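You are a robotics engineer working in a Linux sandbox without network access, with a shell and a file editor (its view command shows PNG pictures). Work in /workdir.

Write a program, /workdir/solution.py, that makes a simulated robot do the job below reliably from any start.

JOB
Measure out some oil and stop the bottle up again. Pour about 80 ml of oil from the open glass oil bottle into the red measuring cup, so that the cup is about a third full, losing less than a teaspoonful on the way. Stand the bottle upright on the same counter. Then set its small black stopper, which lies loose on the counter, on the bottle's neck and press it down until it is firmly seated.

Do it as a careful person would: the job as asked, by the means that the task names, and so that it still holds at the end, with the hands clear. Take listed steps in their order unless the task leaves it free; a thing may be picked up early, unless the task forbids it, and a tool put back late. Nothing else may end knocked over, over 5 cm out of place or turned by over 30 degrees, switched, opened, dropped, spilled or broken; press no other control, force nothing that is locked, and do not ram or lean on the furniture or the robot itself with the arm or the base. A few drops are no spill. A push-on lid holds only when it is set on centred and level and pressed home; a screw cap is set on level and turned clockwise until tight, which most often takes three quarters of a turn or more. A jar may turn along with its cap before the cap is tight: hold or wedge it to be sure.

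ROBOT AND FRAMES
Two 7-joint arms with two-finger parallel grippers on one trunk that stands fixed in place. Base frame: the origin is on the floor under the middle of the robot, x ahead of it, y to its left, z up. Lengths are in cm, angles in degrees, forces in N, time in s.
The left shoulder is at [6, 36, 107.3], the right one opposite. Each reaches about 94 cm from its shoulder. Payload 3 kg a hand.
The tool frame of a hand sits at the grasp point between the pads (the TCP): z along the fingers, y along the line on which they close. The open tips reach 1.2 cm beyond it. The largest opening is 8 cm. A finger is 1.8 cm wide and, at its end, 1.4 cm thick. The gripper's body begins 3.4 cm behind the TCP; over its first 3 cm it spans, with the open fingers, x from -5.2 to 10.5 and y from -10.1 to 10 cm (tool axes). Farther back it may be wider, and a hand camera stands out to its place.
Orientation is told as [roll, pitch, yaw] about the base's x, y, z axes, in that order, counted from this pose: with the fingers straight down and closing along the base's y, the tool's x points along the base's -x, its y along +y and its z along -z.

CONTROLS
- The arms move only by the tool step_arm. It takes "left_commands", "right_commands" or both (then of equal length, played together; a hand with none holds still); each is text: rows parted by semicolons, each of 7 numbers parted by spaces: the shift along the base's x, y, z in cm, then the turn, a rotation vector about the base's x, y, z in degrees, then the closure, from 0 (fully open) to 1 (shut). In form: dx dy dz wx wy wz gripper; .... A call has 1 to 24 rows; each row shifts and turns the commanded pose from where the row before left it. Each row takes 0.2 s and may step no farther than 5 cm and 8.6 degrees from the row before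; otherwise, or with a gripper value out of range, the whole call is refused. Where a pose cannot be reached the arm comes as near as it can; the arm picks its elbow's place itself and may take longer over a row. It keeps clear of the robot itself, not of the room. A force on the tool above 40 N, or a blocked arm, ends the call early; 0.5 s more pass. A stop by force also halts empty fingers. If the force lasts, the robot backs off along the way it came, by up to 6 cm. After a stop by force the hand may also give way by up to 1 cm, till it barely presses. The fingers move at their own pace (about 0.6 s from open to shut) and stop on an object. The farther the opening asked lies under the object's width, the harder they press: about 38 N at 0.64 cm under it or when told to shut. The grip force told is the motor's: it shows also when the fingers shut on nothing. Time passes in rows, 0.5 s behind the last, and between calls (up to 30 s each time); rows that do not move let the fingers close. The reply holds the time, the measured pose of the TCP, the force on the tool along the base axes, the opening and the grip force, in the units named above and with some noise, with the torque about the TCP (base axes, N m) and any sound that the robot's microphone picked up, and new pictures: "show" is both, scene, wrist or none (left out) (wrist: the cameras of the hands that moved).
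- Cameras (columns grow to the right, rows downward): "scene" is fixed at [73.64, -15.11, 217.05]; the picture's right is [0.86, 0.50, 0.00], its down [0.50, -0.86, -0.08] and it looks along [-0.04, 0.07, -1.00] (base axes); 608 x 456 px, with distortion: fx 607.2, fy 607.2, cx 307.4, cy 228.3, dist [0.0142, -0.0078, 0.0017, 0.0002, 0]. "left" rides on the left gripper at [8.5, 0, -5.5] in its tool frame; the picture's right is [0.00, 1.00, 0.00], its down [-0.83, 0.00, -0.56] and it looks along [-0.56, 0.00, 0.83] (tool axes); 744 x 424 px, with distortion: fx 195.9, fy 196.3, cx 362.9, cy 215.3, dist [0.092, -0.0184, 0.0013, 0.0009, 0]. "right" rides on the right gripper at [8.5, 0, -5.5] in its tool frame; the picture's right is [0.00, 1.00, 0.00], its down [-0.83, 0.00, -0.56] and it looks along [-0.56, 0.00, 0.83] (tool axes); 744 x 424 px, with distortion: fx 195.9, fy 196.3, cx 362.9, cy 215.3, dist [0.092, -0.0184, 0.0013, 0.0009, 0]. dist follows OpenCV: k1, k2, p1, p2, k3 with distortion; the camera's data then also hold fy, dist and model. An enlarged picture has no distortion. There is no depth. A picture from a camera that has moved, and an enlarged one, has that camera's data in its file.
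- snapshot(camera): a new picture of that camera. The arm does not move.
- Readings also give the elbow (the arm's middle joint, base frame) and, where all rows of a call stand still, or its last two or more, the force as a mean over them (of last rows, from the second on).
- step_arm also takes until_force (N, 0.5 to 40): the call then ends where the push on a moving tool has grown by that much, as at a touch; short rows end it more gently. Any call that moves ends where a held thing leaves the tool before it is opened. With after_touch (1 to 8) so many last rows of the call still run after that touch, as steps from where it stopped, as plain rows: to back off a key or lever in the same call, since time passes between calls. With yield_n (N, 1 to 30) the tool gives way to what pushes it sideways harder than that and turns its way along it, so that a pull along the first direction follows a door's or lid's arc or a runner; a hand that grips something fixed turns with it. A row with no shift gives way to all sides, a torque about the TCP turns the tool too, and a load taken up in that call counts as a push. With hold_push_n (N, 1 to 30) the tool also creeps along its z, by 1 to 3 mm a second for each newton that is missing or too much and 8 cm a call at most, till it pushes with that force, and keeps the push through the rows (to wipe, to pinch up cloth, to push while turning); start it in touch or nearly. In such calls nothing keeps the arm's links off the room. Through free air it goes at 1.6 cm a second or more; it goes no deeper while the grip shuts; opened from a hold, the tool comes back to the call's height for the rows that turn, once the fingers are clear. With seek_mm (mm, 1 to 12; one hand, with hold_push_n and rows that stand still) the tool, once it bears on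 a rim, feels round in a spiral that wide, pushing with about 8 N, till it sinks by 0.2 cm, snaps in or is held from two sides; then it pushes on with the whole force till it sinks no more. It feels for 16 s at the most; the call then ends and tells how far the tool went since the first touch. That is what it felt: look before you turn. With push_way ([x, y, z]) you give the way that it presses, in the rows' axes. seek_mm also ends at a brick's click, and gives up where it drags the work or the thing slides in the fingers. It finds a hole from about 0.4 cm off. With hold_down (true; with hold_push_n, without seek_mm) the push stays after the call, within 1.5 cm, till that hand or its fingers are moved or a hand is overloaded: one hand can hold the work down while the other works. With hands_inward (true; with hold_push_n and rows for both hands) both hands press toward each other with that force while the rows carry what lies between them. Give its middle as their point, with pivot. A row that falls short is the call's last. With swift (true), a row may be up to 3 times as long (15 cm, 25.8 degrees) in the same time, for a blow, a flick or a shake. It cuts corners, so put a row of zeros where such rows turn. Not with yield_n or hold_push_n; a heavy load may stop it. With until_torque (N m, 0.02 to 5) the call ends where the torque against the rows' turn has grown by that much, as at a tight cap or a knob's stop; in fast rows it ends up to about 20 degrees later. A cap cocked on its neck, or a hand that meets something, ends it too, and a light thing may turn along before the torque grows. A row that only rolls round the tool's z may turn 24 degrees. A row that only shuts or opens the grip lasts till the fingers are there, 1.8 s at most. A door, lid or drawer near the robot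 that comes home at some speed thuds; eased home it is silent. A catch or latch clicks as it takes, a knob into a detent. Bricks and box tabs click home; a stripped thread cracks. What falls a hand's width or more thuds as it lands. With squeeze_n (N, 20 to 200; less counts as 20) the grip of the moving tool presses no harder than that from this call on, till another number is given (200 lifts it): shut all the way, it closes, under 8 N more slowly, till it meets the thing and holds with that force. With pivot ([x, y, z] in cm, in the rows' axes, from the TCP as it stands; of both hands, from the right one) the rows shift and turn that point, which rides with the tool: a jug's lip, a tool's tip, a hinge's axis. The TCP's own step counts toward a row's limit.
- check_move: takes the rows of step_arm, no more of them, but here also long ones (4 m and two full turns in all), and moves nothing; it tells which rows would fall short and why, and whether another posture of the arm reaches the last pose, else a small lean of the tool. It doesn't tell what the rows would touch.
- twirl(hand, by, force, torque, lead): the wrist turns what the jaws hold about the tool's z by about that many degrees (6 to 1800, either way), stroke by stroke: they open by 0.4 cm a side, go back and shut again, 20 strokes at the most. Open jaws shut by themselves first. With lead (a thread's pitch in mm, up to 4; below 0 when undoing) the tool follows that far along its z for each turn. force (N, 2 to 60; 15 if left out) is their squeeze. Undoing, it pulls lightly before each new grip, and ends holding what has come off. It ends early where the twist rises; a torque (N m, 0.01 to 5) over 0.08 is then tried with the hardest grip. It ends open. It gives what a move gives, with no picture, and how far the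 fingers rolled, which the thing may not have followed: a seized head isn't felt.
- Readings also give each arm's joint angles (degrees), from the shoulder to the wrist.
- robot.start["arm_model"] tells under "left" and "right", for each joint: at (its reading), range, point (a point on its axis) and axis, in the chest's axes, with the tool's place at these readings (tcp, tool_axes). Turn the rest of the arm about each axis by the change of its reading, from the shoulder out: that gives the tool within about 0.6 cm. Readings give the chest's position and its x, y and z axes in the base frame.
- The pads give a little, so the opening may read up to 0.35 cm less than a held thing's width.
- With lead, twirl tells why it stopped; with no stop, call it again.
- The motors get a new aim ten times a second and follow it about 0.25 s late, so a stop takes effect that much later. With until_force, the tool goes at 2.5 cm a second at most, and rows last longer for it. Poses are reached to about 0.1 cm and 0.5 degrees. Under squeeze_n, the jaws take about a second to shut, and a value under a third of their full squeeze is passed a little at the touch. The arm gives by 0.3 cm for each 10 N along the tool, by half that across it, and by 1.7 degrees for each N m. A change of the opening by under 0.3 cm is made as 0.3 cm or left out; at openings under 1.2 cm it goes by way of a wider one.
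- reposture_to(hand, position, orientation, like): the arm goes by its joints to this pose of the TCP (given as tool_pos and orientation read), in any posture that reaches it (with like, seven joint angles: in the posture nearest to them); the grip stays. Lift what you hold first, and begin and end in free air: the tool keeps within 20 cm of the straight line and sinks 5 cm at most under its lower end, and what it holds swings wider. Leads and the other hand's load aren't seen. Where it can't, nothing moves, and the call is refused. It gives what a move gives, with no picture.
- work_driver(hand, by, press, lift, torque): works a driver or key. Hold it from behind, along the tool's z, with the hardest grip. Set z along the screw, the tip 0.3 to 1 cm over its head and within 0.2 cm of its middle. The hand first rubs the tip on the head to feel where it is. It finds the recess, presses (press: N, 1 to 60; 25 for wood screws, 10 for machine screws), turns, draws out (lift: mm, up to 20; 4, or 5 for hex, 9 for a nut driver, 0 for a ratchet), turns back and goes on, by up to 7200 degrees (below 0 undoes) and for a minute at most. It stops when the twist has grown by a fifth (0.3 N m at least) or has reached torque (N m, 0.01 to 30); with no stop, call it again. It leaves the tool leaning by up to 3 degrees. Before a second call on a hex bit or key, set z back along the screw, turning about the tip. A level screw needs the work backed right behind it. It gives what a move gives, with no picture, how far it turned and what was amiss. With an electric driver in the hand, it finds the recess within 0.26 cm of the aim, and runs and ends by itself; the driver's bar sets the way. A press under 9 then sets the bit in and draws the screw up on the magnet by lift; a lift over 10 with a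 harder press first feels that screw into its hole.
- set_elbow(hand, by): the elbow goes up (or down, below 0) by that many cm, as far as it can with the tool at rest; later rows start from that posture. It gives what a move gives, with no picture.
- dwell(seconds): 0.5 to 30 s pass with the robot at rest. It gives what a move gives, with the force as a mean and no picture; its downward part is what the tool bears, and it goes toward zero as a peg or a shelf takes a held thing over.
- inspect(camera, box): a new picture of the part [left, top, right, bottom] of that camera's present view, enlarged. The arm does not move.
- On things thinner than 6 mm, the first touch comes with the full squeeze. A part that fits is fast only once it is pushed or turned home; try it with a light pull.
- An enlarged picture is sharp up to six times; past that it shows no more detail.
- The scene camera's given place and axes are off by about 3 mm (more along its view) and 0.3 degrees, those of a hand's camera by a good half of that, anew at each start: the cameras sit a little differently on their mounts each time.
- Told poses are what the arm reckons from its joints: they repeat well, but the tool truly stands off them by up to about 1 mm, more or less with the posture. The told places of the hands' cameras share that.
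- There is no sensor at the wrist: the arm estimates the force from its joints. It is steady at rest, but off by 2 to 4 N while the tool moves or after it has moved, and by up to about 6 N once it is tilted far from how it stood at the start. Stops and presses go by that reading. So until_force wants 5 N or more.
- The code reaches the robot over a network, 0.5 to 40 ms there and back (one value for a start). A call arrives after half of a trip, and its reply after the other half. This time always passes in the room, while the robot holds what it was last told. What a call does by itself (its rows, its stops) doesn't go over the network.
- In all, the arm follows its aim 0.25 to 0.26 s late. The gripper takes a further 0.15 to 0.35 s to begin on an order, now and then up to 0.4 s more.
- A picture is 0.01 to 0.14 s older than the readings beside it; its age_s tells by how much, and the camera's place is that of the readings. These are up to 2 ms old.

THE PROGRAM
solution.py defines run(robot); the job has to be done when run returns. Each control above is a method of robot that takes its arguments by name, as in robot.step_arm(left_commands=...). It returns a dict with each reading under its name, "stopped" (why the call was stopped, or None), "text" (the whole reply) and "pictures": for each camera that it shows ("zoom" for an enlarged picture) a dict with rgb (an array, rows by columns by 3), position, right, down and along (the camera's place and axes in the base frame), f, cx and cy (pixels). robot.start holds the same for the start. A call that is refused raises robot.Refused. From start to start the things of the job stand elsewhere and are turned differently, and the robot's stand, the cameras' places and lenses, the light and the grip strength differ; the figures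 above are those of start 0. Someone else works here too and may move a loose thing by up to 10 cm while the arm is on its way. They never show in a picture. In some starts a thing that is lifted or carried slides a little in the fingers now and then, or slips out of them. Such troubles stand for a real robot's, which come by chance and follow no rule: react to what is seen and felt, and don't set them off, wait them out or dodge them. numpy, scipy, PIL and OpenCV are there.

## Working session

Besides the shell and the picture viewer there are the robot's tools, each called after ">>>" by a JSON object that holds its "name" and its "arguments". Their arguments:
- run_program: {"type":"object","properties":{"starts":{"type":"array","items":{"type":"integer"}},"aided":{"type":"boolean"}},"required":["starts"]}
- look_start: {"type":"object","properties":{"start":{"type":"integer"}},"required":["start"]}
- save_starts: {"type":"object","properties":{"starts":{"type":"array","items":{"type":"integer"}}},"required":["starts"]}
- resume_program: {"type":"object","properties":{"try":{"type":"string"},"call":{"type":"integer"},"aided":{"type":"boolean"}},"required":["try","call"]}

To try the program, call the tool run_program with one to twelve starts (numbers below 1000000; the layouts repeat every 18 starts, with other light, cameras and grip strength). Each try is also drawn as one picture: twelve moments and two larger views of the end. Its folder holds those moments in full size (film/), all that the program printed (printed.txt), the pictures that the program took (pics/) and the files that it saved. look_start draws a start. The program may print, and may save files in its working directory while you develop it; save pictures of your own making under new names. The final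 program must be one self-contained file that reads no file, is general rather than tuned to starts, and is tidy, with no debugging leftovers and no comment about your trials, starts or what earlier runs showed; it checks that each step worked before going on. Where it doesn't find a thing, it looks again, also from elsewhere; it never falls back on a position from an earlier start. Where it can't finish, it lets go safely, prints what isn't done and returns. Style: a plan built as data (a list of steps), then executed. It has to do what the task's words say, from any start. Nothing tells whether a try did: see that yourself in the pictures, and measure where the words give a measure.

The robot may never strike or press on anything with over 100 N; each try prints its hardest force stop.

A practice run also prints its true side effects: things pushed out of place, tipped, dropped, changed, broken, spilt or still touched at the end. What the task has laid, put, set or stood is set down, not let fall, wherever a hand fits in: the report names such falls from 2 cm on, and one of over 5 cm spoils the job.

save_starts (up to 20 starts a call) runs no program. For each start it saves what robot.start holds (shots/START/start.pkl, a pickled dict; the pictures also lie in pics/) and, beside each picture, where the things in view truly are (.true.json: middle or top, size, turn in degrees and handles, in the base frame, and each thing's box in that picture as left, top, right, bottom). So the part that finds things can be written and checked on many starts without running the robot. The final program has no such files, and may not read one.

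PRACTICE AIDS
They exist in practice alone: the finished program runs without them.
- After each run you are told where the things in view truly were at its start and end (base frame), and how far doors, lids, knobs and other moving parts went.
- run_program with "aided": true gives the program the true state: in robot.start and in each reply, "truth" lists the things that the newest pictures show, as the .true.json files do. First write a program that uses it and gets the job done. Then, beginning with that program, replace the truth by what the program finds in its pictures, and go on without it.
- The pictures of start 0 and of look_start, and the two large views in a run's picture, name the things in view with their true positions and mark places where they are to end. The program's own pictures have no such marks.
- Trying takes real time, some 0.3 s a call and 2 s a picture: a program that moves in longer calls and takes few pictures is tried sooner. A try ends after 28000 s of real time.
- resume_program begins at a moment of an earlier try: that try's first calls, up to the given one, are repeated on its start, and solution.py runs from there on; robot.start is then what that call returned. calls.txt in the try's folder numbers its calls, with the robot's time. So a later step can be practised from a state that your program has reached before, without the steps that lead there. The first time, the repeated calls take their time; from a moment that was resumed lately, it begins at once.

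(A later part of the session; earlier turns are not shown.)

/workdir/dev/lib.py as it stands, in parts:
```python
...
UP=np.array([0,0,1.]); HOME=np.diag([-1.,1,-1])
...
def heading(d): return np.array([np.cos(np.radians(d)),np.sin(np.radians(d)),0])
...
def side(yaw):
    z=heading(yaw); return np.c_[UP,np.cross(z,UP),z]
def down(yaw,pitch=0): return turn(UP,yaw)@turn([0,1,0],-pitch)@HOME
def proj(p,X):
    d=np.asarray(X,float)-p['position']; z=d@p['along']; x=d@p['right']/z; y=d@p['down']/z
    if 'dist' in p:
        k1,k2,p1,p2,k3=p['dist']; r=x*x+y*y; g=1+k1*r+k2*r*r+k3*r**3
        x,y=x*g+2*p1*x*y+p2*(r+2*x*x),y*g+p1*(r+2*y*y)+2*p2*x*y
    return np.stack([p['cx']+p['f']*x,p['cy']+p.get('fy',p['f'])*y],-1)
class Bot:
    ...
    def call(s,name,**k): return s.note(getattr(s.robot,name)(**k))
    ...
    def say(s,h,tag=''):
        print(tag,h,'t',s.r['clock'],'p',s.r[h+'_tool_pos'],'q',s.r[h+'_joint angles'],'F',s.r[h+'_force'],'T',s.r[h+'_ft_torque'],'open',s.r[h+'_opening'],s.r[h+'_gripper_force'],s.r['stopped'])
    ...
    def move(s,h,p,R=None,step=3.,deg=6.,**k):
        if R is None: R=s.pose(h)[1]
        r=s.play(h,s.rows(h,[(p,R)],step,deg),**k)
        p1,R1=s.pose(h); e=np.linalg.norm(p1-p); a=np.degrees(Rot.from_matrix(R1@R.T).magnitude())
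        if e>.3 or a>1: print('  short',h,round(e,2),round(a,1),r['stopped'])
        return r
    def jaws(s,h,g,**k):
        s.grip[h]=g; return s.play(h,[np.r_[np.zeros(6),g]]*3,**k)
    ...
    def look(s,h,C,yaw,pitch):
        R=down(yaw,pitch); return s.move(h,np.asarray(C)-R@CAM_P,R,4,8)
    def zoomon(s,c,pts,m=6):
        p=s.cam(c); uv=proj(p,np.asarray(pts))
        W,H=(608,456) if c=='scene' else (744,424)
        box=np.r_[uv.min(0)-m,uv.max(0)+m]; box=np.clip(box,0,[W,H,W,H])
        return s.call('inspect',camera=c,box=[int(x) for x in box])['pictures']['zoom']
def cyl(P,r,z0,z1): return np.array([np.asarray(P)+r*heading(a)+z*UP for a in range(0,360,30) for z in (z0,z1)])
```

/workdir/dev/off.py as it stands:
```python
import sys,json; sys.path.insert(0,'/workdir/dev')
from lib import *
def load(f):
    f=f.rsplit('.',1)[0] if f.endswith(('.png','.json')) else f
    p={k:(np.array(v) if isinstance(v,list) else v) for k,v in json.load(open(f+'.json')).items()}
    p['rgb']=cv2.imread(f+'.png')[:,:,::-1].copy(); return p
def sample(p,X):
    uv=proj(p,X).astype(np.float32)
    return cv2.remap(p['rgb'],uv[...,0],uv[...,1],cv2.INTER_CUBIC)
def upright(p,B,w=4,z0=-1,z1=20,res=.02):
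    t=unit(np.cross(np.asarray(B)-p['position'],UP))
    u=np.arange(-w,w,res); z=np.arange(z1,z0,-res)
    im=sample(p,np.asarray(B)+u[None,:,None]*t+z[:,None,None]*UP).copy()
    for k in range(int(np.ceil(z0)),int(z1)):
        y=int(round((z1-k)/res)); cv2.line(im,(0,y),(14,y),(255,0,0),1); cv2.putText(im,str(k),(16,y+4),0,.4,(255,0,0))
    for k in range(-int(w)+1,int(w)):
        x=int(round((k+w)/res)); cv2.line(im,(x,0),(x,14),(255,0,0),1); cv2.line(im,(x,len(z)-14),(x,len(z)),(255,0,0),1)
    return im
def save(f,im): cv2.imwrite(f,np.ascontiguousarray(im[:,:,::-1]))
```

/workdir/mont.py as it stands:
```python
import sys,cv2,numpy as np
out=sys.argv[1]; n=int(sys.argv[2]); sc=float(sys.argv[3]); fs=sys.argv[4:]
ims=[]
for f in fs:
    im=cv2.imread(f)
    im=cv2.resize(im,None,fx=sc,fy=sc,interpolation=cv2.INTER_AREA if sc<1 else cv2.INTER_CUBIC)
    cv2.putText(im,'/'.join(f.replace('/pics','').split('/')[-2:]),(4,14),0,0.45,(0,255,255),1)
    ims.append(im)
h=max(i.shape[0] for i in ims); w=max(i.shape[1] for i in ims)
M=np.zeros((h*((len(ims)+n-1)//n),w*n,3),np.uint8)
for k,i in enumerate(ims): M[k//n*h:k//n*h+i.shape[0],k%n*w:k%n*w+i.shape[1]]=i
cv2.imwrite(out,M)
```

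View /workdir/pics/a.png

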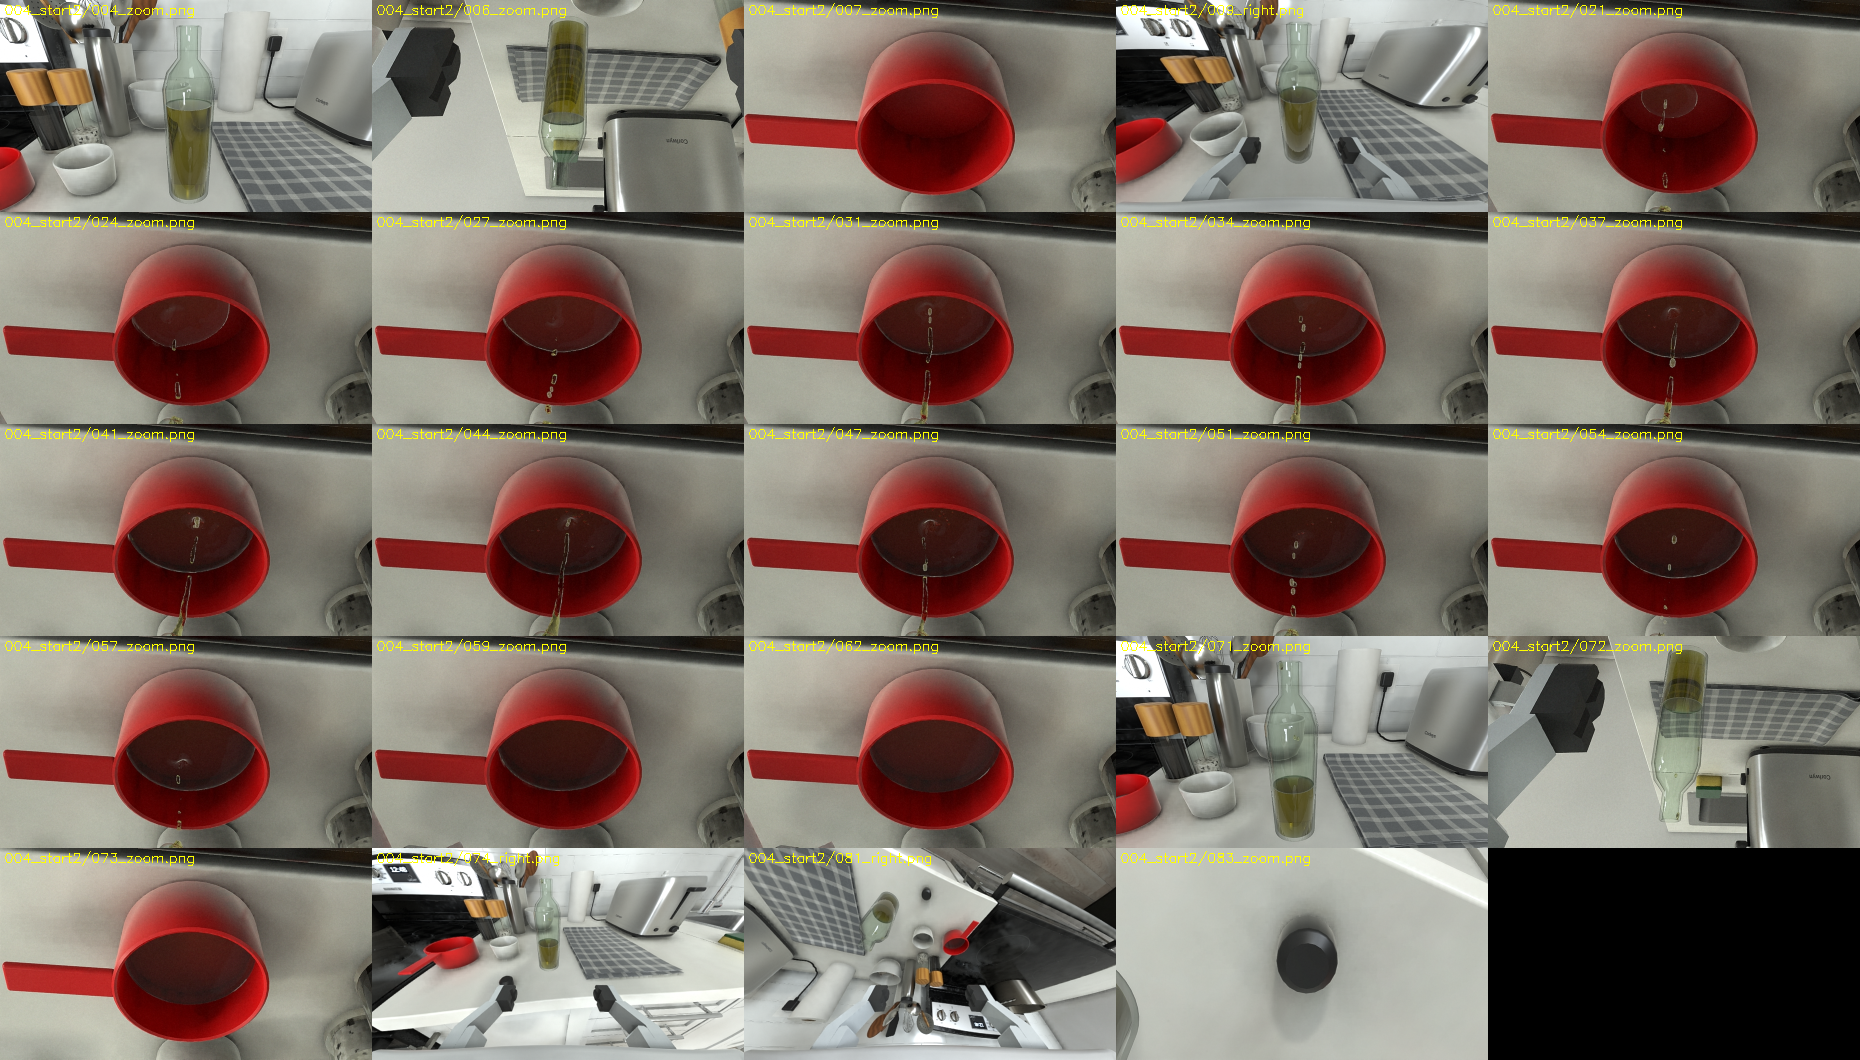

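```bash
cd /workdir; cat > solution.py <<'E'
import sys; sys.path.insert(0,'/workdir/dev')
from lib import *
def run(robot):
    b=Bot(robot)
    B2=np.array([75.5,-14.5,91.5])
    def see():
        b.call('snapshot',camera='right'); b.say('right'); print(b.truth['oil bottle'])
    see()
    r=b.move('right',B2+[0,0,8],side(-5),.2,4,until_force=6); see()
    b.jaws('right',0.); see()
    for k in range(4):
        b.move('right',B2+np.array([-1,.087,0])*(k+1)*1.5+[0,0,9]); see()
E
python3 - <<'E'
import sys; sys.path.insert(0,'dev')
from off import *
P='runs/004_start2/pics/'
C=np.array([80.15,11.5,91.5])
ims=[]
for n in ['007','073']:
    p=load(P+n+'_zoom'); im=cv2.resize(p['rgb'],None,fx=2,fy=2,interpolation=cv2.INTER_CUBIC)
    im=(255*(im/255.)**.6).astype(np.uint8)
    for r,z,c in [(4.5,5,(0,255,0)),(4.25,5,(0,255,255)),(4.25,.3,(255,255,0)),(4.25,2,(255,255,255)),(4.5,0,(0,0,255))]:
        for a in range(0,360,10):
            u,v=proj(p,C+r*heading(a)+z*UP)*2+.5; cv2.circle(im,(int(round(u)),int(round(v))),1,c,-1)
    ims.append(im[:,350:1200])
save('pics/a.png',np.hstack(ims))
save('pics/b.png',np.hstack([upright(load(P+'004_zoom'),[78.5,-14.5,91.5]),upright(load(P+'006_zoom'),[78.5,-14.5,91.5]),upright(load(P+'071_zoom'),[75.2,-13.2,91.5]),upright(load(P+'072_zoom'),[75.2,-13.2,91.5])]))
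E
```

```text
(no output)
```

>>> {"name": "resume_program", "arguments": {"try": "runs/004_start2", "call": 57, "aided": true}}

```text
start 2: the program ran to its end; ended at 61 s after 13 calls; force stops 0; side effects: none; picture: runs/005_start2/film.png
truly, at the start (base frame, cm): oil bottle middle [78.5, -14.5, 100.7], turned -140.0 degrees; measuring cup middle [77.2, 11.5, 94.0], turned 90.0 degrees; right counter top [90.0, -30.0, 91.5], turned -90.0 degrees
truly, at the end (base frame, cm): oil bottle middle [75.1, -13.2, 100.7], turned -138.0 degrees; measuring cup middle [77.2, 11.5, 94.0], turned 90.0 degrees; right counter top [90.0, -30.0, 91.5], turned -90.0 degrees; oil bottle stopper middle [69.2, -4.0, 92.6], turned -90.0 degrees; small cup middle [82.2, -0.5, 93.8], turned -90.0 degrees; pepper mill top middle [94.7, 9.7, 102.7], turned to -0.0 degrees (shut 0.0, open 360.0); salt mill top middle [94.4, 3.6, 102.7], turned to -0.0 degrees (shut 0.0, open 360.0); pepper mill middle [94.7, 9.7, 95.9], turned -90.0 degrees; tea towel middle [86.0, -32.8, 91.8], its own corners [[69.3, -21.4, 91.6], [69.5, -21.9, 91.8], [70.1, -21.8, 91.9], [70.6, -21.8, 92.1]], 27% lying open; salt mill middle [94.4, 3.6, 95.9], turned -90.0 degrees; canister lid middle [101.5, -0.4, 110.1], turned -90.0 degrees; ladle middle [111.0, 3.7, 102.7], turned 82.0 degrees; steel canister middle [101.5, -0.4, 100.5], turned -90.0 degrees; wooden spoon middle [113.1, 5.8, 105.0], turned -151.0 degrees; mortar middle [106.2, -10.5, 96.0], turned -90.0 degrees; garlic bulb middle [107.0, -13.0, 96.7], turned -20.0 degrees
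truly, parts that move: salt mill top turns from 0 (shut) to 360 (open) degrees: -0 at the start, -0 to -0 on the way, -0 at the end; pepper mill top turns from 0 (shut) to 360 (open) degrees: -0 at the start, -0 to -0 on the way, -0 at the end; front right burner knob turns from 0 (shut) to 270 (open) degrees: 0 at the start, 0 to 0 on the way, 0 at the end
 right t 54.4 p [75.5, -14.38, 101.35] q [29.7, 25.1, -7.8, 112.8, -143.9, 51.9, -19.9] F [0.8, -1.7, -2.2] T [0.27, 0.7, 0.3] open 5.26 38.8 None
{'name': 'oil bottle', 'centre': [75.6, -14.4, 101.5], 'size': [5.4, 5.4, 18.5], 'yaw': -134.0, 'tilt': 0, 'foot_top_z': [92.2, 110.8]}
  short right 1.08 0.0 stopped in row 7 (right hand): the force on the tool changed by as much as was asked; the commanded pose now lies on the row's line, as far along as the tool got
 right t 56.5 p [75.51, -14.47, 100.58] q [29.7, 25.9, -7.9, 112.9, -144.2, 52.7, -19.7] F [3.1, -0.5, 1.5] T [0.19, 0.68, 0.17] open 5.26 38.8 None
{'name': 'oil bottle', 'centre': [75.6, -14.5, 100.8], 'size': [5.4, 5.4, 18.5], 'yaw': -134.0, 'tilt': 0, 'foot_top_z': [91.5, 110.0]}
 right t 58.2 p [75.52, -14.48, 100.58] q [29.7, 25.9, -7.9, 112.9, -144.2, 52.6, -19.8] F [3.0, -1.1, 1.9] T [0.16, 0.57, 0.28] open 7.96 0.1 None
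{'name': 'oil bottle', 'centre': [75.3, -13.2, 100.7], 'size': [5.4, 5.4, 18.5], 'yaw': -142.0, 'tilt': 0, 'foot_top_z': [91.5, 110.0]}
 right t 59.0 p [73.93, -14.36, 100.48] q [30.5, 24.0, -7.6, 116.1, -144.0, 54.2, -19.5] F [1.7, -0.1, 0.8] T [0.26, 0.42, 0.09] open 7.96 0.7 None
{'name': 'oil bottle', 'centre': [75.3, -13.2, 100.7], 'size': [5.4, 5.4, 18.5], 'yaw': -141.0, 'tilt': 0, 'foot_top_z': [91.5, 110.0]}
 right t 59.8 p [72.59, -14.24, 100.58] q [31.1, 22.3, -7.4, 118.8, -143.5, 55.3, -19.6] F [1.4, -1.1, 0.8] T [0.22, 0.49, 0.31] open 7.96 0.1 None
{'name': 'oil bottle', 'centre': [75.1, -13.2, 100.7], 'size': [5.4, 5.4, 18.5], 'yaw': -138.0, 'tilt': 0, 'foot_top_z': [91.5, 110.0]}
 right t 60.6 p [70.95, -14.12, 100.46] q [31.8, 20.4, -7.1, 122.0, -143.0, 56.9, -19.5] F [2.1, 0.1, 2.2] T [0.26, 0.57, 0.07] open 7.96 0.1 None
{'name': 'oil bottle', 'centre': [75.1, -13.2, 100.7], 'size': [5.4, 5.4, 18.5], 'yaw': -138.0, 'tilt': 0, 'foot_top_z': [91.5, 110.0]}
 right t 61.3 p [69.47, -13.98, 100.48] q [32.5, 18.7, -6.7, 124.7, -142.5, 58.2, -19.5] F [2.1, -1.8, 0.3] T [0.3, 0.59, 0.17] open 7.96 0.0 None
{'name': 'oil bottle', 'centre': [75.1, -13.2, 100.7], 'size': [5.4, 5.4, 18.5], 'yaw': -138.0, 'tilt': 0, 'foot_top_z': [91.5, 110.0]}
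```

View /workdir/pics/a.png

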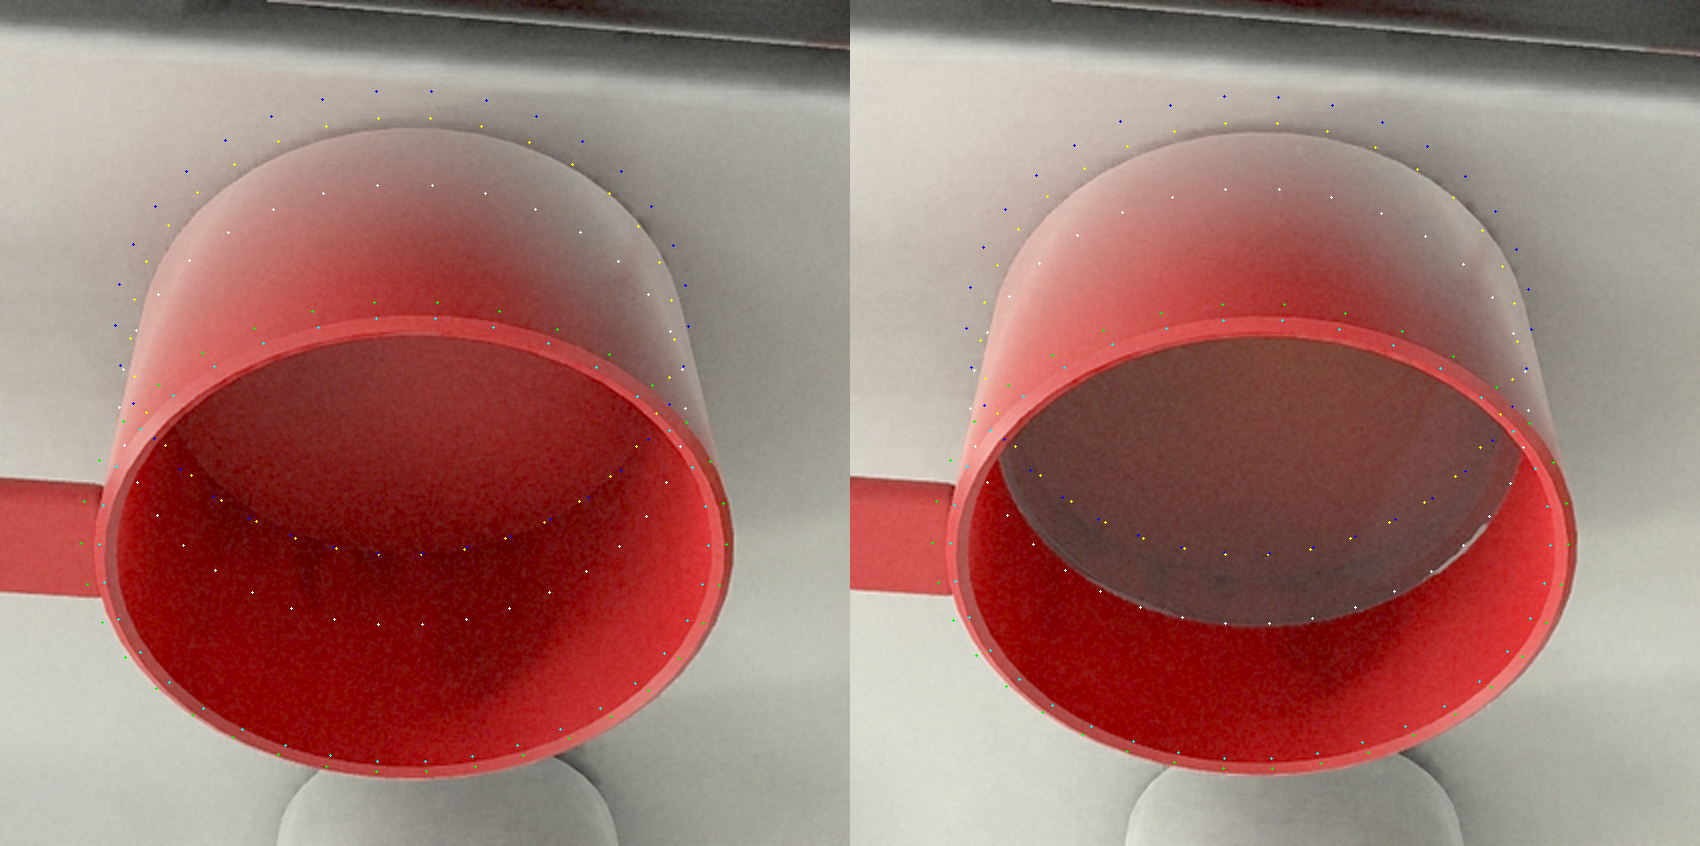

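View /workdir/pics/b.png

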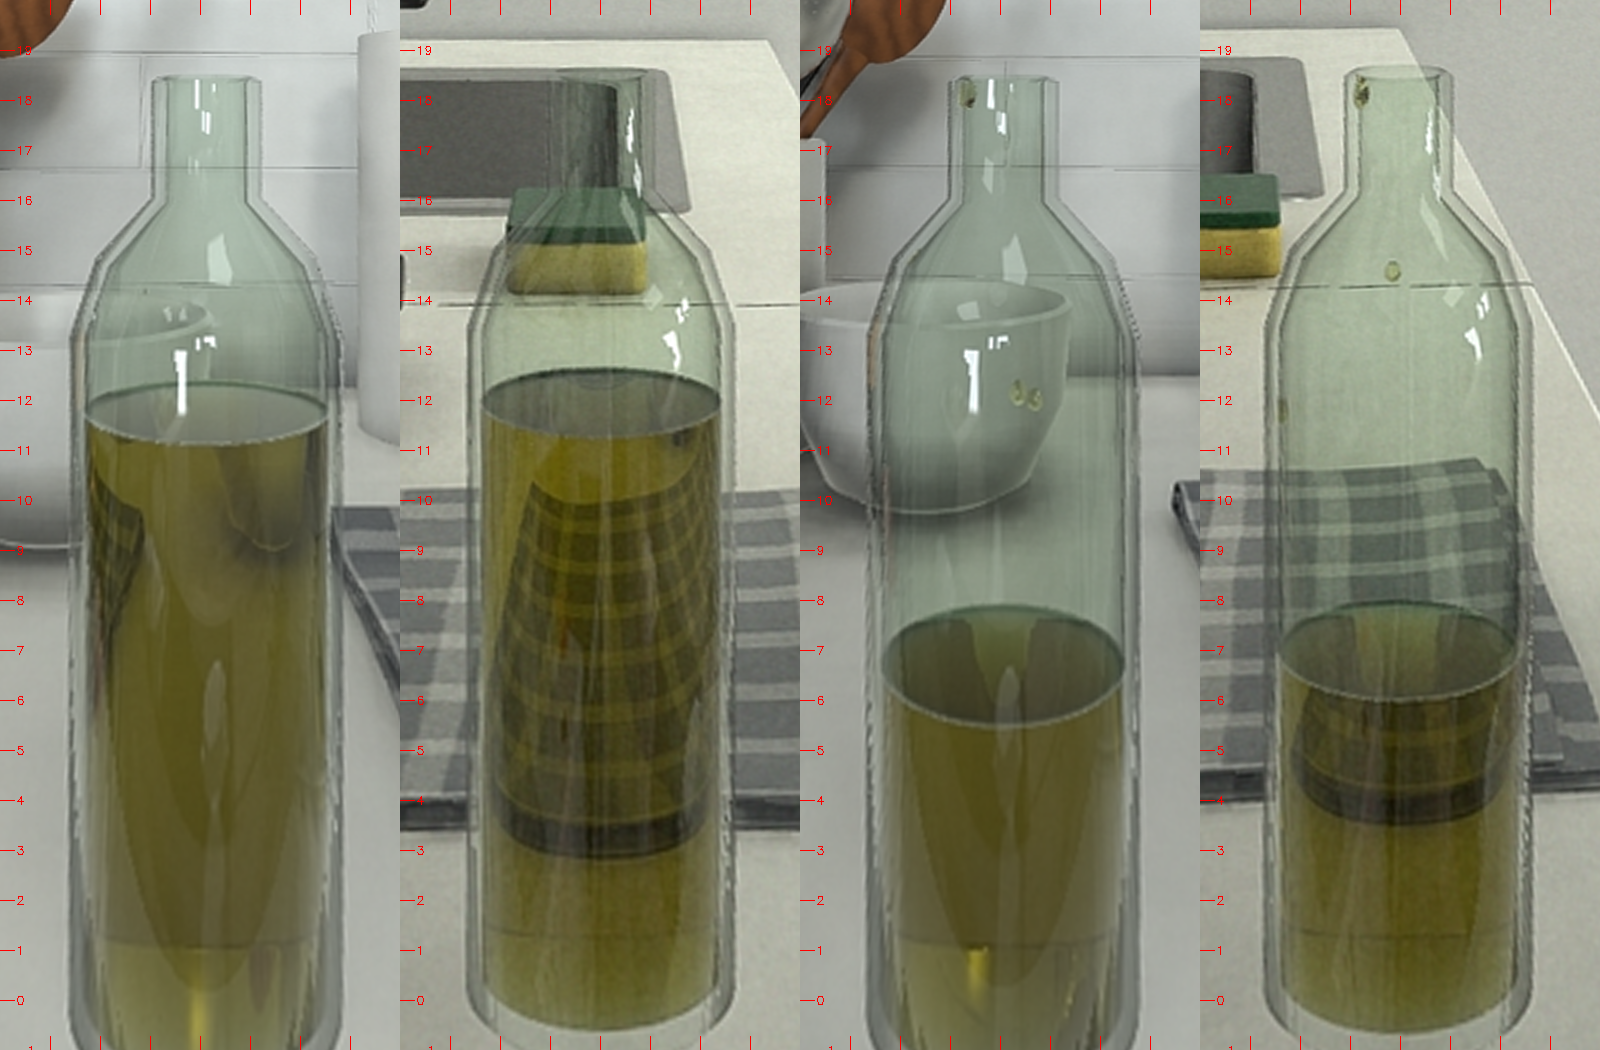

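```bash
cd /workdir; cat > solution.py <<'E'
import sys; sys.path.insert(0,'/workdir/dev')
from lib import *
def run(robot):
    b=Bot(robot)
    B2=np.array([75.5,-14.5,91.5])
    def see():
        b.call('snapshot',camera='right'); b.say('right'); print(b.truth['oil bottle'])
    r=b.move('right',B2+[0,0,8],side(-5),.2,4,until_force=6); see()
    for o in [5.0,5.4,5.8,6.2,7,8]:
        b.jaws('right',1-o/8); see()
        if o in (5.0,6.2): b.call('inspect',camera='right',box=[260,250,380,350])
E
```

```text
(no output)
```

>>> {"name": "resume_program", "arguments": {"try": "runs/004_start2", "call": 57, "aided": true}}

```text
start 2: the program ran to its end; ended at 65 s after 16 calls; force stops 0; side effects: none; picture: runs/006_start2/film.png
truly, at the start (base frame, cm): oil bottle middle [78.5, -14.5, 100.7], turned -140.0 degrees; measuring cup middle [77.2, 11.5, 94.0], turned 90.0 degrees; right counter top [90.0, -30.0, 91.5], turned -90.0 degrees
truly, at the end (base frame, cm): oil bottle middle [75.6, -14.3, 100.7], turned -134.0 degrees; measuring cup middle [77.2, 11.5, 94.0], turned 90.0 degrees; right counter top [90.0, -30.0, 91.5], turned -90.0 degrees; oil bottle stopper middle [69.2, -4.0, 92.6], turned -90.0 degrees; small cup middle [82.2, -0.5, 93.8], turned -90.0 degrees; pepper mill top middle [94.7, 9.7, 102.7], turned to -0.0 degrees (shut 0.0, open 360.0); tea towel middle [86.0, -32.8, 91.8], its own corners [[69.3, -21.4, 91.6], [69.5, -21.9, 91.8], [70.1, -21.8, 91.9], [70.6, -21.8, 92.1]], 27% lying open; salt mill top middle [94.4, 3.6, 102.7], turned to -0.0 degrees (shut 0.0, open 360.0); pepper mill middle [94.7, 9.7, 95.9], turned -90.0 degrees; salt mill middle [94.4, 3.6, 95.9], turned -90.0 degrees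; steel canister middle [101.5, -0.4, 100.5], turned -90.0 degrees; canister lid middle [101.5, -0.4, 110.1], turned -90.0 degrees; mortar middle [106.2, -10.5, 96.0], turned -90.0 degrees; garlic bulb middle [107.0, -13.0, 96.7], turned -20.0 degrees; ladle middle [111.0, 3.7, 102.7], turned 82.0 degrees; wooden spoon middle [113.1, 5.8, 105.0], turned -151.0 degrees
truly, parts that move: pepper mill top turns from 0 (shut) to 360 (open) degrees: -0 at the start, -0 to -0 on the way, -0 at the end; salt mill top turns from 0 (shut) to 360 (open) degrees: -0 at the start, -0 to -0 on the way, -0 at the end
  short right 1.1 0.1 stopped in row 7 (right hand): the force on the tool changed by as much as was asked; the commanded pose now lies on the row's line, as far along as the tool got
 right t 56.3 p [75.5, -14.48, 100.6] q [29.7, 25.9, -7.9, 112.9, -144.2, 52.7, -19.6] F [2.8, -0.5, 0.8] T [0.15, 0.69, 0.19] open 5.26 39.1 None
{'name': 'oil bottle', 'centre': [75.6, -14.5, 100.8], 'size': [5.4, 5.4, 18.5], 'yaw': -134.0, 'tilt': 0, 'foot_top_z': [91.5, 110.0]}
 right t 57.5 p [75.5, -14.47, 100.6] q [29.7, 25.9, -7.9, 112.9, -144.2, 52.7, -19.7] F [2.6, -0.6, 1.7] T [0.12, 0.72, 0.17] open 5.26 19.5 None
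{'name': 'oil bottle', 'centre': [75.6, -14.5, 100.8], 'size': [5.4, 5.4, 18.5], 'yaw': -134.0, 'tilt': 0, 'foot_top_z': [91.5, 110.0]}
 right t 59.4 p [75.48, -14.44, 100.63] q [29.7, 25.9, -7.8, 112.9, -144.2, 52.7, -19.7] F [1.9, 0.6, 2.2] T [0.27, 0.62, 0.28] open 5.38 0.3 None
{'name': 'oil bottle', 'centre': [75.6, -14.5, 100.8], 'size': [5.4, 5.4, 18.5], 'yaw': -134.0, 'tilt': 1, 'foot_top_z': [91.5, 110.1]}
 right t 60.7 p [75.49, -14.46, 100.62] q [29.7, 25.9, -7.8, 112.9, -144.2, 52.7, -19.7] F [2.0, -0.7, 1.5] T [0.22, 0.63, 0.25] open 5.77 0.0 None
{'name': 'oil bottle', 'centre': [75.6, -14.3, 100.7], 'size': [5.4, 5.4, 18.5], 'yaw': -134.0, 'tilt': 0, 'foot_top_z': [91.5, 110.0]}
 right t 62.1 p [75.48, -14.45, 100.62] q [29.7, 25.9, -7.8, 112.9, -144.2, 52.7, -19.7] F [1.9, -0.6, 1.6] T [0.22, 0.63, 0.26] open 6.16 0.0 None
{'name': 'oil bottle', 'centre': [75.6, -14.3, 100.7], 'size': [5.4, 5.4, 18.5], 'yaw': -134.0, 'tilt': 0, 'foot_top_z': [91.5, 110.0]}
 right t 63.7 p [75.48, -14.45, 100.62] q [29.7, 25.9, -7.8, 112.9, -144.2, 52.7, -19.7] F [1.9, -0.5, 1.6] T [0.23, 0.64, 0.25] open 6.98 0.0 None
{'name': 'oil bottle', 'centre': [75.6, -14.3, 100.7], 'size': [5.4, 5.4, 18.5], 'yaw': -134.0, 'tilt': 0, 'foot_top_z': [91.5, 110.0]}
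 right t 65.1 p [75.49, -14.45, 100.62] q [29.7, 25.9, -7.8, 112.9, -144.2, 52.7, -19.7] F [1.9, -0.7, 1.7] T [0.25, 0.63, 0.25] open 8.0 0.0 None
{'name': 'oil bottle', 'centre': [75.6, -14.3, 100.7], 'size': [5.4, 5.4, 18.5], 'yaw': -134.0, 'tilt': 0, 'foot_top_z': [91.5, 110.0]}
```

```bash
cd /workdir; cat > solution.py <<'E'
import sys; sys.path.insert(0,'/workdir/dev')
from lib import *
def run(robot):
    b=Bot(robot)
    B=np.array([75.2,-13.2,91.5]); S=np.array([69.2,-4,91.5])
    def see(tag=''):
        b.zoomon('left',cyl(B,2,15,23)); b.say('right',tag); print('    ',b.truth['oil bottle'],'\n    ',b.truth.get('oil bottle stopper'))
    b.grip['right']=1-5/8
    b.move('right',S+[0,0,22],down(-40,15)); b.move('right',S+[0,0,6]); b.say('right')
    b.call('snapshot',camera='right');b.call('snapshot',camera='scene')
    b.move('right',S+[0,0,1.7],down(-40,15),1); b.say('right')
    b.jaws('right',1.); b.say('right'); b.call('snapshot',camera='right')
    b.move('right',S+[0,0,23],down(-40,15)); b.call('snapshot',camera='right')
    b.move('right',B+[0,0,23],down(18,15)); b.say('right')
    b.look('left',B+[-8,26,22],-72,35); b.say('left')
    b.move('right',B+[0,0,20.7],down(18,15),1); see(); b.call('snapshot',camera='right');b.call('snapshot',camera='left'); b.zoomon('right',cyl(B,2,15,22))
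    for k in range(9):
        r=b.move('right',B+[0,0,20.2-.3*k],down(18,15),.15,until_force=25); print(r['text'].split('\n')[-1]); see(k)
        if r['stopped']: break
    b.jaws('right',.5); b.move('right',B+[0,0,25]); see()
E
```

```text
(no output)
```

>>> {"name": "resume_program", "arguments": {"try": "runs/004_start2", "call": 71, "aided": true}}

```text
start 2: the program ran to its end; ended at 103 s after 33 calls; force stops 1, the hardest at 41 N; side effects: none; picture: runs/007_start2/film.png
truly, at the start (base frame, cm): oil bottle middle [78.5, -14.5, 100.7], turned -140.0 degrees; measuring cup middle [77.2, 11.5, 94.0], turned 90.0 degrees; right counter top [90.0, -30.0, 91.5], turned -90.0 degrees
truly, at the end (base frame, cm): oil bottle middle [75.4, -13.3, 100.7], turned -133.0 degrees; measuring cup middle [77.2, 11.5, 94.0], turned 90.0 degrees; right counter top [90.0, -30.0, 91.5], turned -90.0 degrees; oil bottle stopper middle [75.4, -13.3, 111.1], turned -30.0 degrees; small cup middle [82.2, -0.5, 93.8], turned -90.0 degrees; salt mill top middle [94.4, 3.6, 102.7], turned to -0.0 degrees (shut 0.0, open 360.0); pepper mill top middle [94.7, 9.7, 102.7], turned to -0.0 degrees (shut 0.0, open 360.0); canister lid middle [101.5, -0.4, 110.1], turned -90.0 degrees; salt mill middle [94.4, 3.6, 95.9], turned -90.0 degrees; pepper mill middle [94.7, 9.7, 95.9], turned -90.0 degrees; tea towel middle [86.0, -32.8, 91.8], its own corners [[69.3, -21.4, 91.6], [69.5, -21.9, 91.8], [70.1, -21.8, 91.9], [70.6, -21.8, 92.1]], 27% lying open; steel canister middle [101.5, -0.4, 100.5], turned -90.0 degrees; cooking spoon middle [110.9, 0.3, 104.7], turned 144.0 degrees; garlic bulb middle [105.5, -8.0, 96.7], turned -90.0 degrees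; ladle middle [111.0, 3.7, 102.7], turned 82.0 degrees; garlic bulb middle [107.0, -13.0, 96.7], turned -20.0 degrees
truly, parts that move: pepper mill top turns from 0 (shut) to 360 (open) degrees: -0 at the start, -0 to -0 on the way, -0 at the end; salt mill top turns from 0 (shut) to 360 (open) degrees: -0 at the start, -0 to -0 on the way, -0 at the end; front right burner knob turns from 0 (shut) to 270 (open) degrees: 0 at the start, 0 to 0 on the way, 0 at the end
, 'yaw': -134.0, 'tilt': 0, 'foot_top_z': [91.5, 110.0]} 
     {'name': 'oil bottle stopper', 'centre': [75.2, -13.2, 111.1], 'size': [2.6, 2.6, 2.2], 'yaw': -32.0, 'tilt': 0, 'foot_top_z': [110.0, 112.2]}
  short right 0.91 0.9 None
chest axes: [[1.0, 0.0, 0.0009], [0.0, 1.0, -0.0002], [-0.0009, 0.0002, 1.0]]
4 right t 97.0 p [75.2, -13.16, 111.41] q [15.6, 22.7, 3.2, 85.9, -1.5, 55.6, 0.7] F [0.2, 2.3, 36.2] T [-0.18, 0.33, 0.09] open 2.46 39.0 None
     {'name': 'oil bottle', 'centre': [75.2, -13.2, 100.7], 'size': [5.4, 5.4, 18.5], 'yaw': -133.0, 'tilt': 0, 'foot_top_z': [91.5, 110.0]} 
     {'name': 'oil bottle stopper', 'centre': [75.2, -13.2, 111.1], 'size': [2.6, 2.6, 2.2], 'yaw': -31.0, 'tilt': 0, 'foot_top_z': [110.0, 112.2]}
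  short right 0.3 0.2 None
chest axes: [[1.0, 0.0, 0.001], [0.0, 1.0, -0.0002], [-0.001, 0.0002, 1.0]]
5 right t 99.4 p [75.22, -13.19, 110.5] q [15.6, 23.5, 3.2, 85.8, -1.5, 55.8, 0.9] F [-2.1, 1.2, 38.9] T [-0.13, 0.38, 0.03] open 2.46 38.8 None
     {'name': 'oil bottle', 'centre': [75.2, -13.2, 100.7], 'size': [5.4, 5.4, 18.5], 'yaw': -133.0, 'tilt': 0, 'foot_top_z': [91.5, 110.0]} 
     {'name': 'oil bottle stopper', 'centre': [75.2, -13.3, 111.1], 'size': [2.6, 2.6, 2.2], 'yaw': -30.0, 'tilt': 0, 'foot_top_z': [110.0, 112.2]}
  short right 0.53 0.1 stopped in row 2 (right hand): the force on the tool passed its limit at 41 N (the readings are from after the stop); the commanded pose is now the measured one
stopped in row 2 (right hand): the force on the tool passed its limit at 41 N (the readings are from after the stop); the commanded pose is now the measured one
6 right t 100.3 p [75.33, -13.22, 110.41] q [15.6, 23.4, 3.2, 86.0, -1.6, 55.5, 0.9] F [-0.3, 0.5, 3.7] T [-0.31, 0.25, 0.05] open 2.5 39.0 None
     {'name': 'oil bottle', 'centre': [75.4, -13.3, 100.8], 'size': [5.4, 5.4, 18.5], 'yaw': -133.0, 'tilt': 0, 'foot_top_z': [91.5, 110.0]} 
     {'name': 'oil bottle stopper', 'centre': [75.3, -13.3, 111.1], 'size': [2.6, 2.6, 2.2], 'yaw': -30.0, 'tilt': 0, 'foot_top_z': [110.0, 112.2]}
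 right t 103.0 p [75.21, -13.18, 116.55] q [15.6, 22.5, 3.3, 78.4, -1.5, 64.1, 0.9] F [-0.8, -0.5, -0.3] T [0.18, 0.16, -0.04] open 3.98 0.1 None
     {'name': 'oil bottle', 'centre': [75.4, -13.3, 100.7], 'size': [5.4, 5.4, 18.5], 'yaw': -133.0, 'tilt': 0, 'foot_top_z': [91.5, 110.0]} 
     {'name': 'oil bottle stopper', 'centre': [75.4, -13.3, 111.1], 'size': [2.6, 2.6, 2.2], 'yaw': -30.0, 'tilt': 0, 'foot_top_z': [110.0, 112.2]}
```

```bash
cd /workdir; P=runs/007_start2/pics; cut -c1-170 runs/007_start2/printed.txt | grep -v chest | head -28; cat runs/007_start2/calls.txt | sed -n 70,90p | tr '\n' ';'; python3 mont.py pics/a.png 3 0.8 $(ls $P/*png | tail -n 15 | head -9) $(ls $P/*png | tail -n 3)
```

```text
 right t 77.0 p [69.18, -3.99, 97.6] q [33.9, 30.6, -5.1, 91.3, -14.2, 53.5, 77.7] F [-0.9, 0.0, 0.4] T [0.04, 0.29, 0.12] open 4.95 0.1 None
 right t 78.6 p [69.14, -4.05, 93.17] q [33.9, 33.9, -5.4, 92.8, -14.6, 49.1, 78.9] F [0.5, 0.1, 0.3] T [-0.12, 0.34, 0.08] open 4.95 0.1 None
 right t 80.3 p [69.17, -3.97, 93.1] q [33.9, 34.1, -5.3, 92.5, -14.6, 49.3, 78.9] F [1.2, 0.3, 0.7] T [-0.07, 0.34, 0.08] open 2.42 39.3 None
 right t 85.1 p [75.16, -13.11, 114.61] q [15.8, 22.5, 3.1, 81.2, -1.4, 61.2, 1.2] F [0.3, -0.6, 0.6] T [-0.15, 0.45, 0.18] open 2.42 39.1 None
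 left t 87.6 p [70.36, 3.2, 113.97] q [14.0, 17.9, 9.7, 93.4, 30.8, 48.9, -65.6] F [0.9, 1.7, 0.7] T [0.04, 0.28, -0.01] open 8.0 0.1 None
 right t 88.8 p [75.25, -13.25, 112.19] q [15.7, 22.8, 3.1, 84.3, -1.4, 57.8, 1.1] F [-0.5, 0.1, 1.4] T [-0.01, 0.38, 0.06] open 2.42 39.0 None
     {'name': 'oil bottle', 'centre': [75.2, -13.2, 100.7], 'size': [5.4, 5.4, 18.5], 'yaw': -134.0, 'tilt': 0, 'foot_top_z': [91.5, 110.0]} 
     {'name': 'oil bottle stopper', 'centre': [75.2, -13.3, 111.7], 'size': [2.6, 2.6, 2.2], 'yaw': -32.0, 'tilt': 0, 'foot_top_z': [110.6, 112.8]}
0 right t 90.3 p [75.18, -13.16, 111.74] q [15.9, 23.1, 3.0, 84.4, -1.8, 57.8, 1.4] F [0.9, -0.1, 1.8] T [0.02, 0.38, 0.23] open 2.42 39.1 None
     {'name': 'oil bottle', 'centre': [75.2, -13.2, 100.8], 'size': [5.4, 5.4, 18.5], 'yaw': -134.0, 'tilt': 0, 'foot_top_z': [91.5, 110.0]} 
     {'name': 'oil bottle stopper', 'centre': [75.2, -13.2, 111.2], 'size': [2.6, 2.6, 2.2], 'yaw': -32.0, 'tilt': 0, 'foot_top_z': [110.1, 112.3]}
  short right 0.32 0.3 None
1 right t 91.5 p [75.21, -13.2, 111.72] q [15.7, 22.9, 3.1, 84.8, -1.6, 57.2, 0.8] F [0.1, -0.3, 5.5] T [0.13, 0.34, 0.1] open 2.42 39.1 None
     {'name': 'oil bottle', 'centre': [75.3, -13.2, 100.8], 'size': [5.4, 5.4, 18.5], 'yaw': -134.0, 'tilt': 0, 'foot_top_z': [91.5, 110.0]} 
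     {'name': 'oil bottle stopper', 'centre': [75.2, -13.3, 111.2], 'size': [2.6, 2.6, 2.2], 'yaw': -32.0, 'tilt': 0, 'foot_top_z': [110.1, 112.3]}
  short right 0.49 0.2 None
heard: snap
2 right t 93.0 p [75.21, -13.13, 111.58] q [15.8, 23.0, 3.1, 84.8, -1.6, 57.1, 1.4] F [0.9, 0.3, 12.7] T [-0.08, 0.38, 0.0] open 2.42 39.5 None
     {'name': 'oil bottle', 'centre': [75.2, -13.2, 100.8], 'size': [5.4, 5.4, 18.5], 'yaw': -134.0, 'tilt': 0, 'foot_top_z': [91.5, 110.0]} 
     {'name': 'oil bottle stopper', 'centre': [75.2, -13.2, 111.1], 'size': [2.6, 2.6, 2.2], 'yaw': -32.0, 'tilt': 0, 'foot_top_z': [110.0, 112.2]}
  short right 0.78 0.5 None
3 right t 94.8 p [75.21, -13.15, 111.58] q [15.8, 22.9, 3.1, 85.2, -1.6, 56.5, 1.3] F [0.0, 1.1, 24.1] T [-0.05, 0.39, 0.07] open 2.42 39.1 None
     {'name': 'oil bottle', 'centre': [75.2, -13.2, 100.7], 'size': [5.4, 5.4, 18.5], 'yaw': -134.0, 'tilt': 0, 'foot_top_z': [91.5, 110.0]} 
     {'name': 'oil bottle stopper', 'centre': [75.2, -13.2, 111.1], 'size': [2.6, 2.6, 2.2], 'yaw': -32.0, 'tilt': 0, 'foot_top_z': [110.0, 112.2]}
  short right 0.91 0.9 None
4 right t 97.0 p [75.2, -13.16, 111.41] q [15.6, 22.7, 3.2, 85.9, -1.5, 55.6, 0.7] F [0.2, 2.3, 36.2] T [-0.18, 0.33, 0.09] open 2.46 39.0 None
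     {'name': 'oil bottle', 'centre': [75.2, -13.2, 100.7], 'size': [5.4, 5.4, 18.5], 'yaw': -133.0, 'tilt': 0, 'foot_top_z': [91.5, 110.0]} 
     {'name': 'oil bottle stopper', 'centre': [75.2, -13.2, 111.1], 'size': [2.6, 2.6, 2.2], 'yaw': -31.0, 'tilt': 0, 'foot_top_z': [110.0, 112.2]}
70 72.7 s step_arm;71 72.7 s inspect;72 75.2 s step_arm;73 77.0 s step_arm;74 77.0 s snapshot;75 77.0 s snapshot;76 78.6 s step_arm;77 80.3 s step_arm;78 80.4 s snapshot;79 82.5 s step_arm;80 82.5 s snapshot;81 85.1 s step_arm;82 87.6 s step_arm;83 88.8 s step_arm;84 88.8 s inspect;85 88.8 s snapshot;86 88.9 s snapshot;87 88.9 s inspect;88 90.3 s step_arm;89 90.3 s inspect;90 91.5 s step_arm;
```

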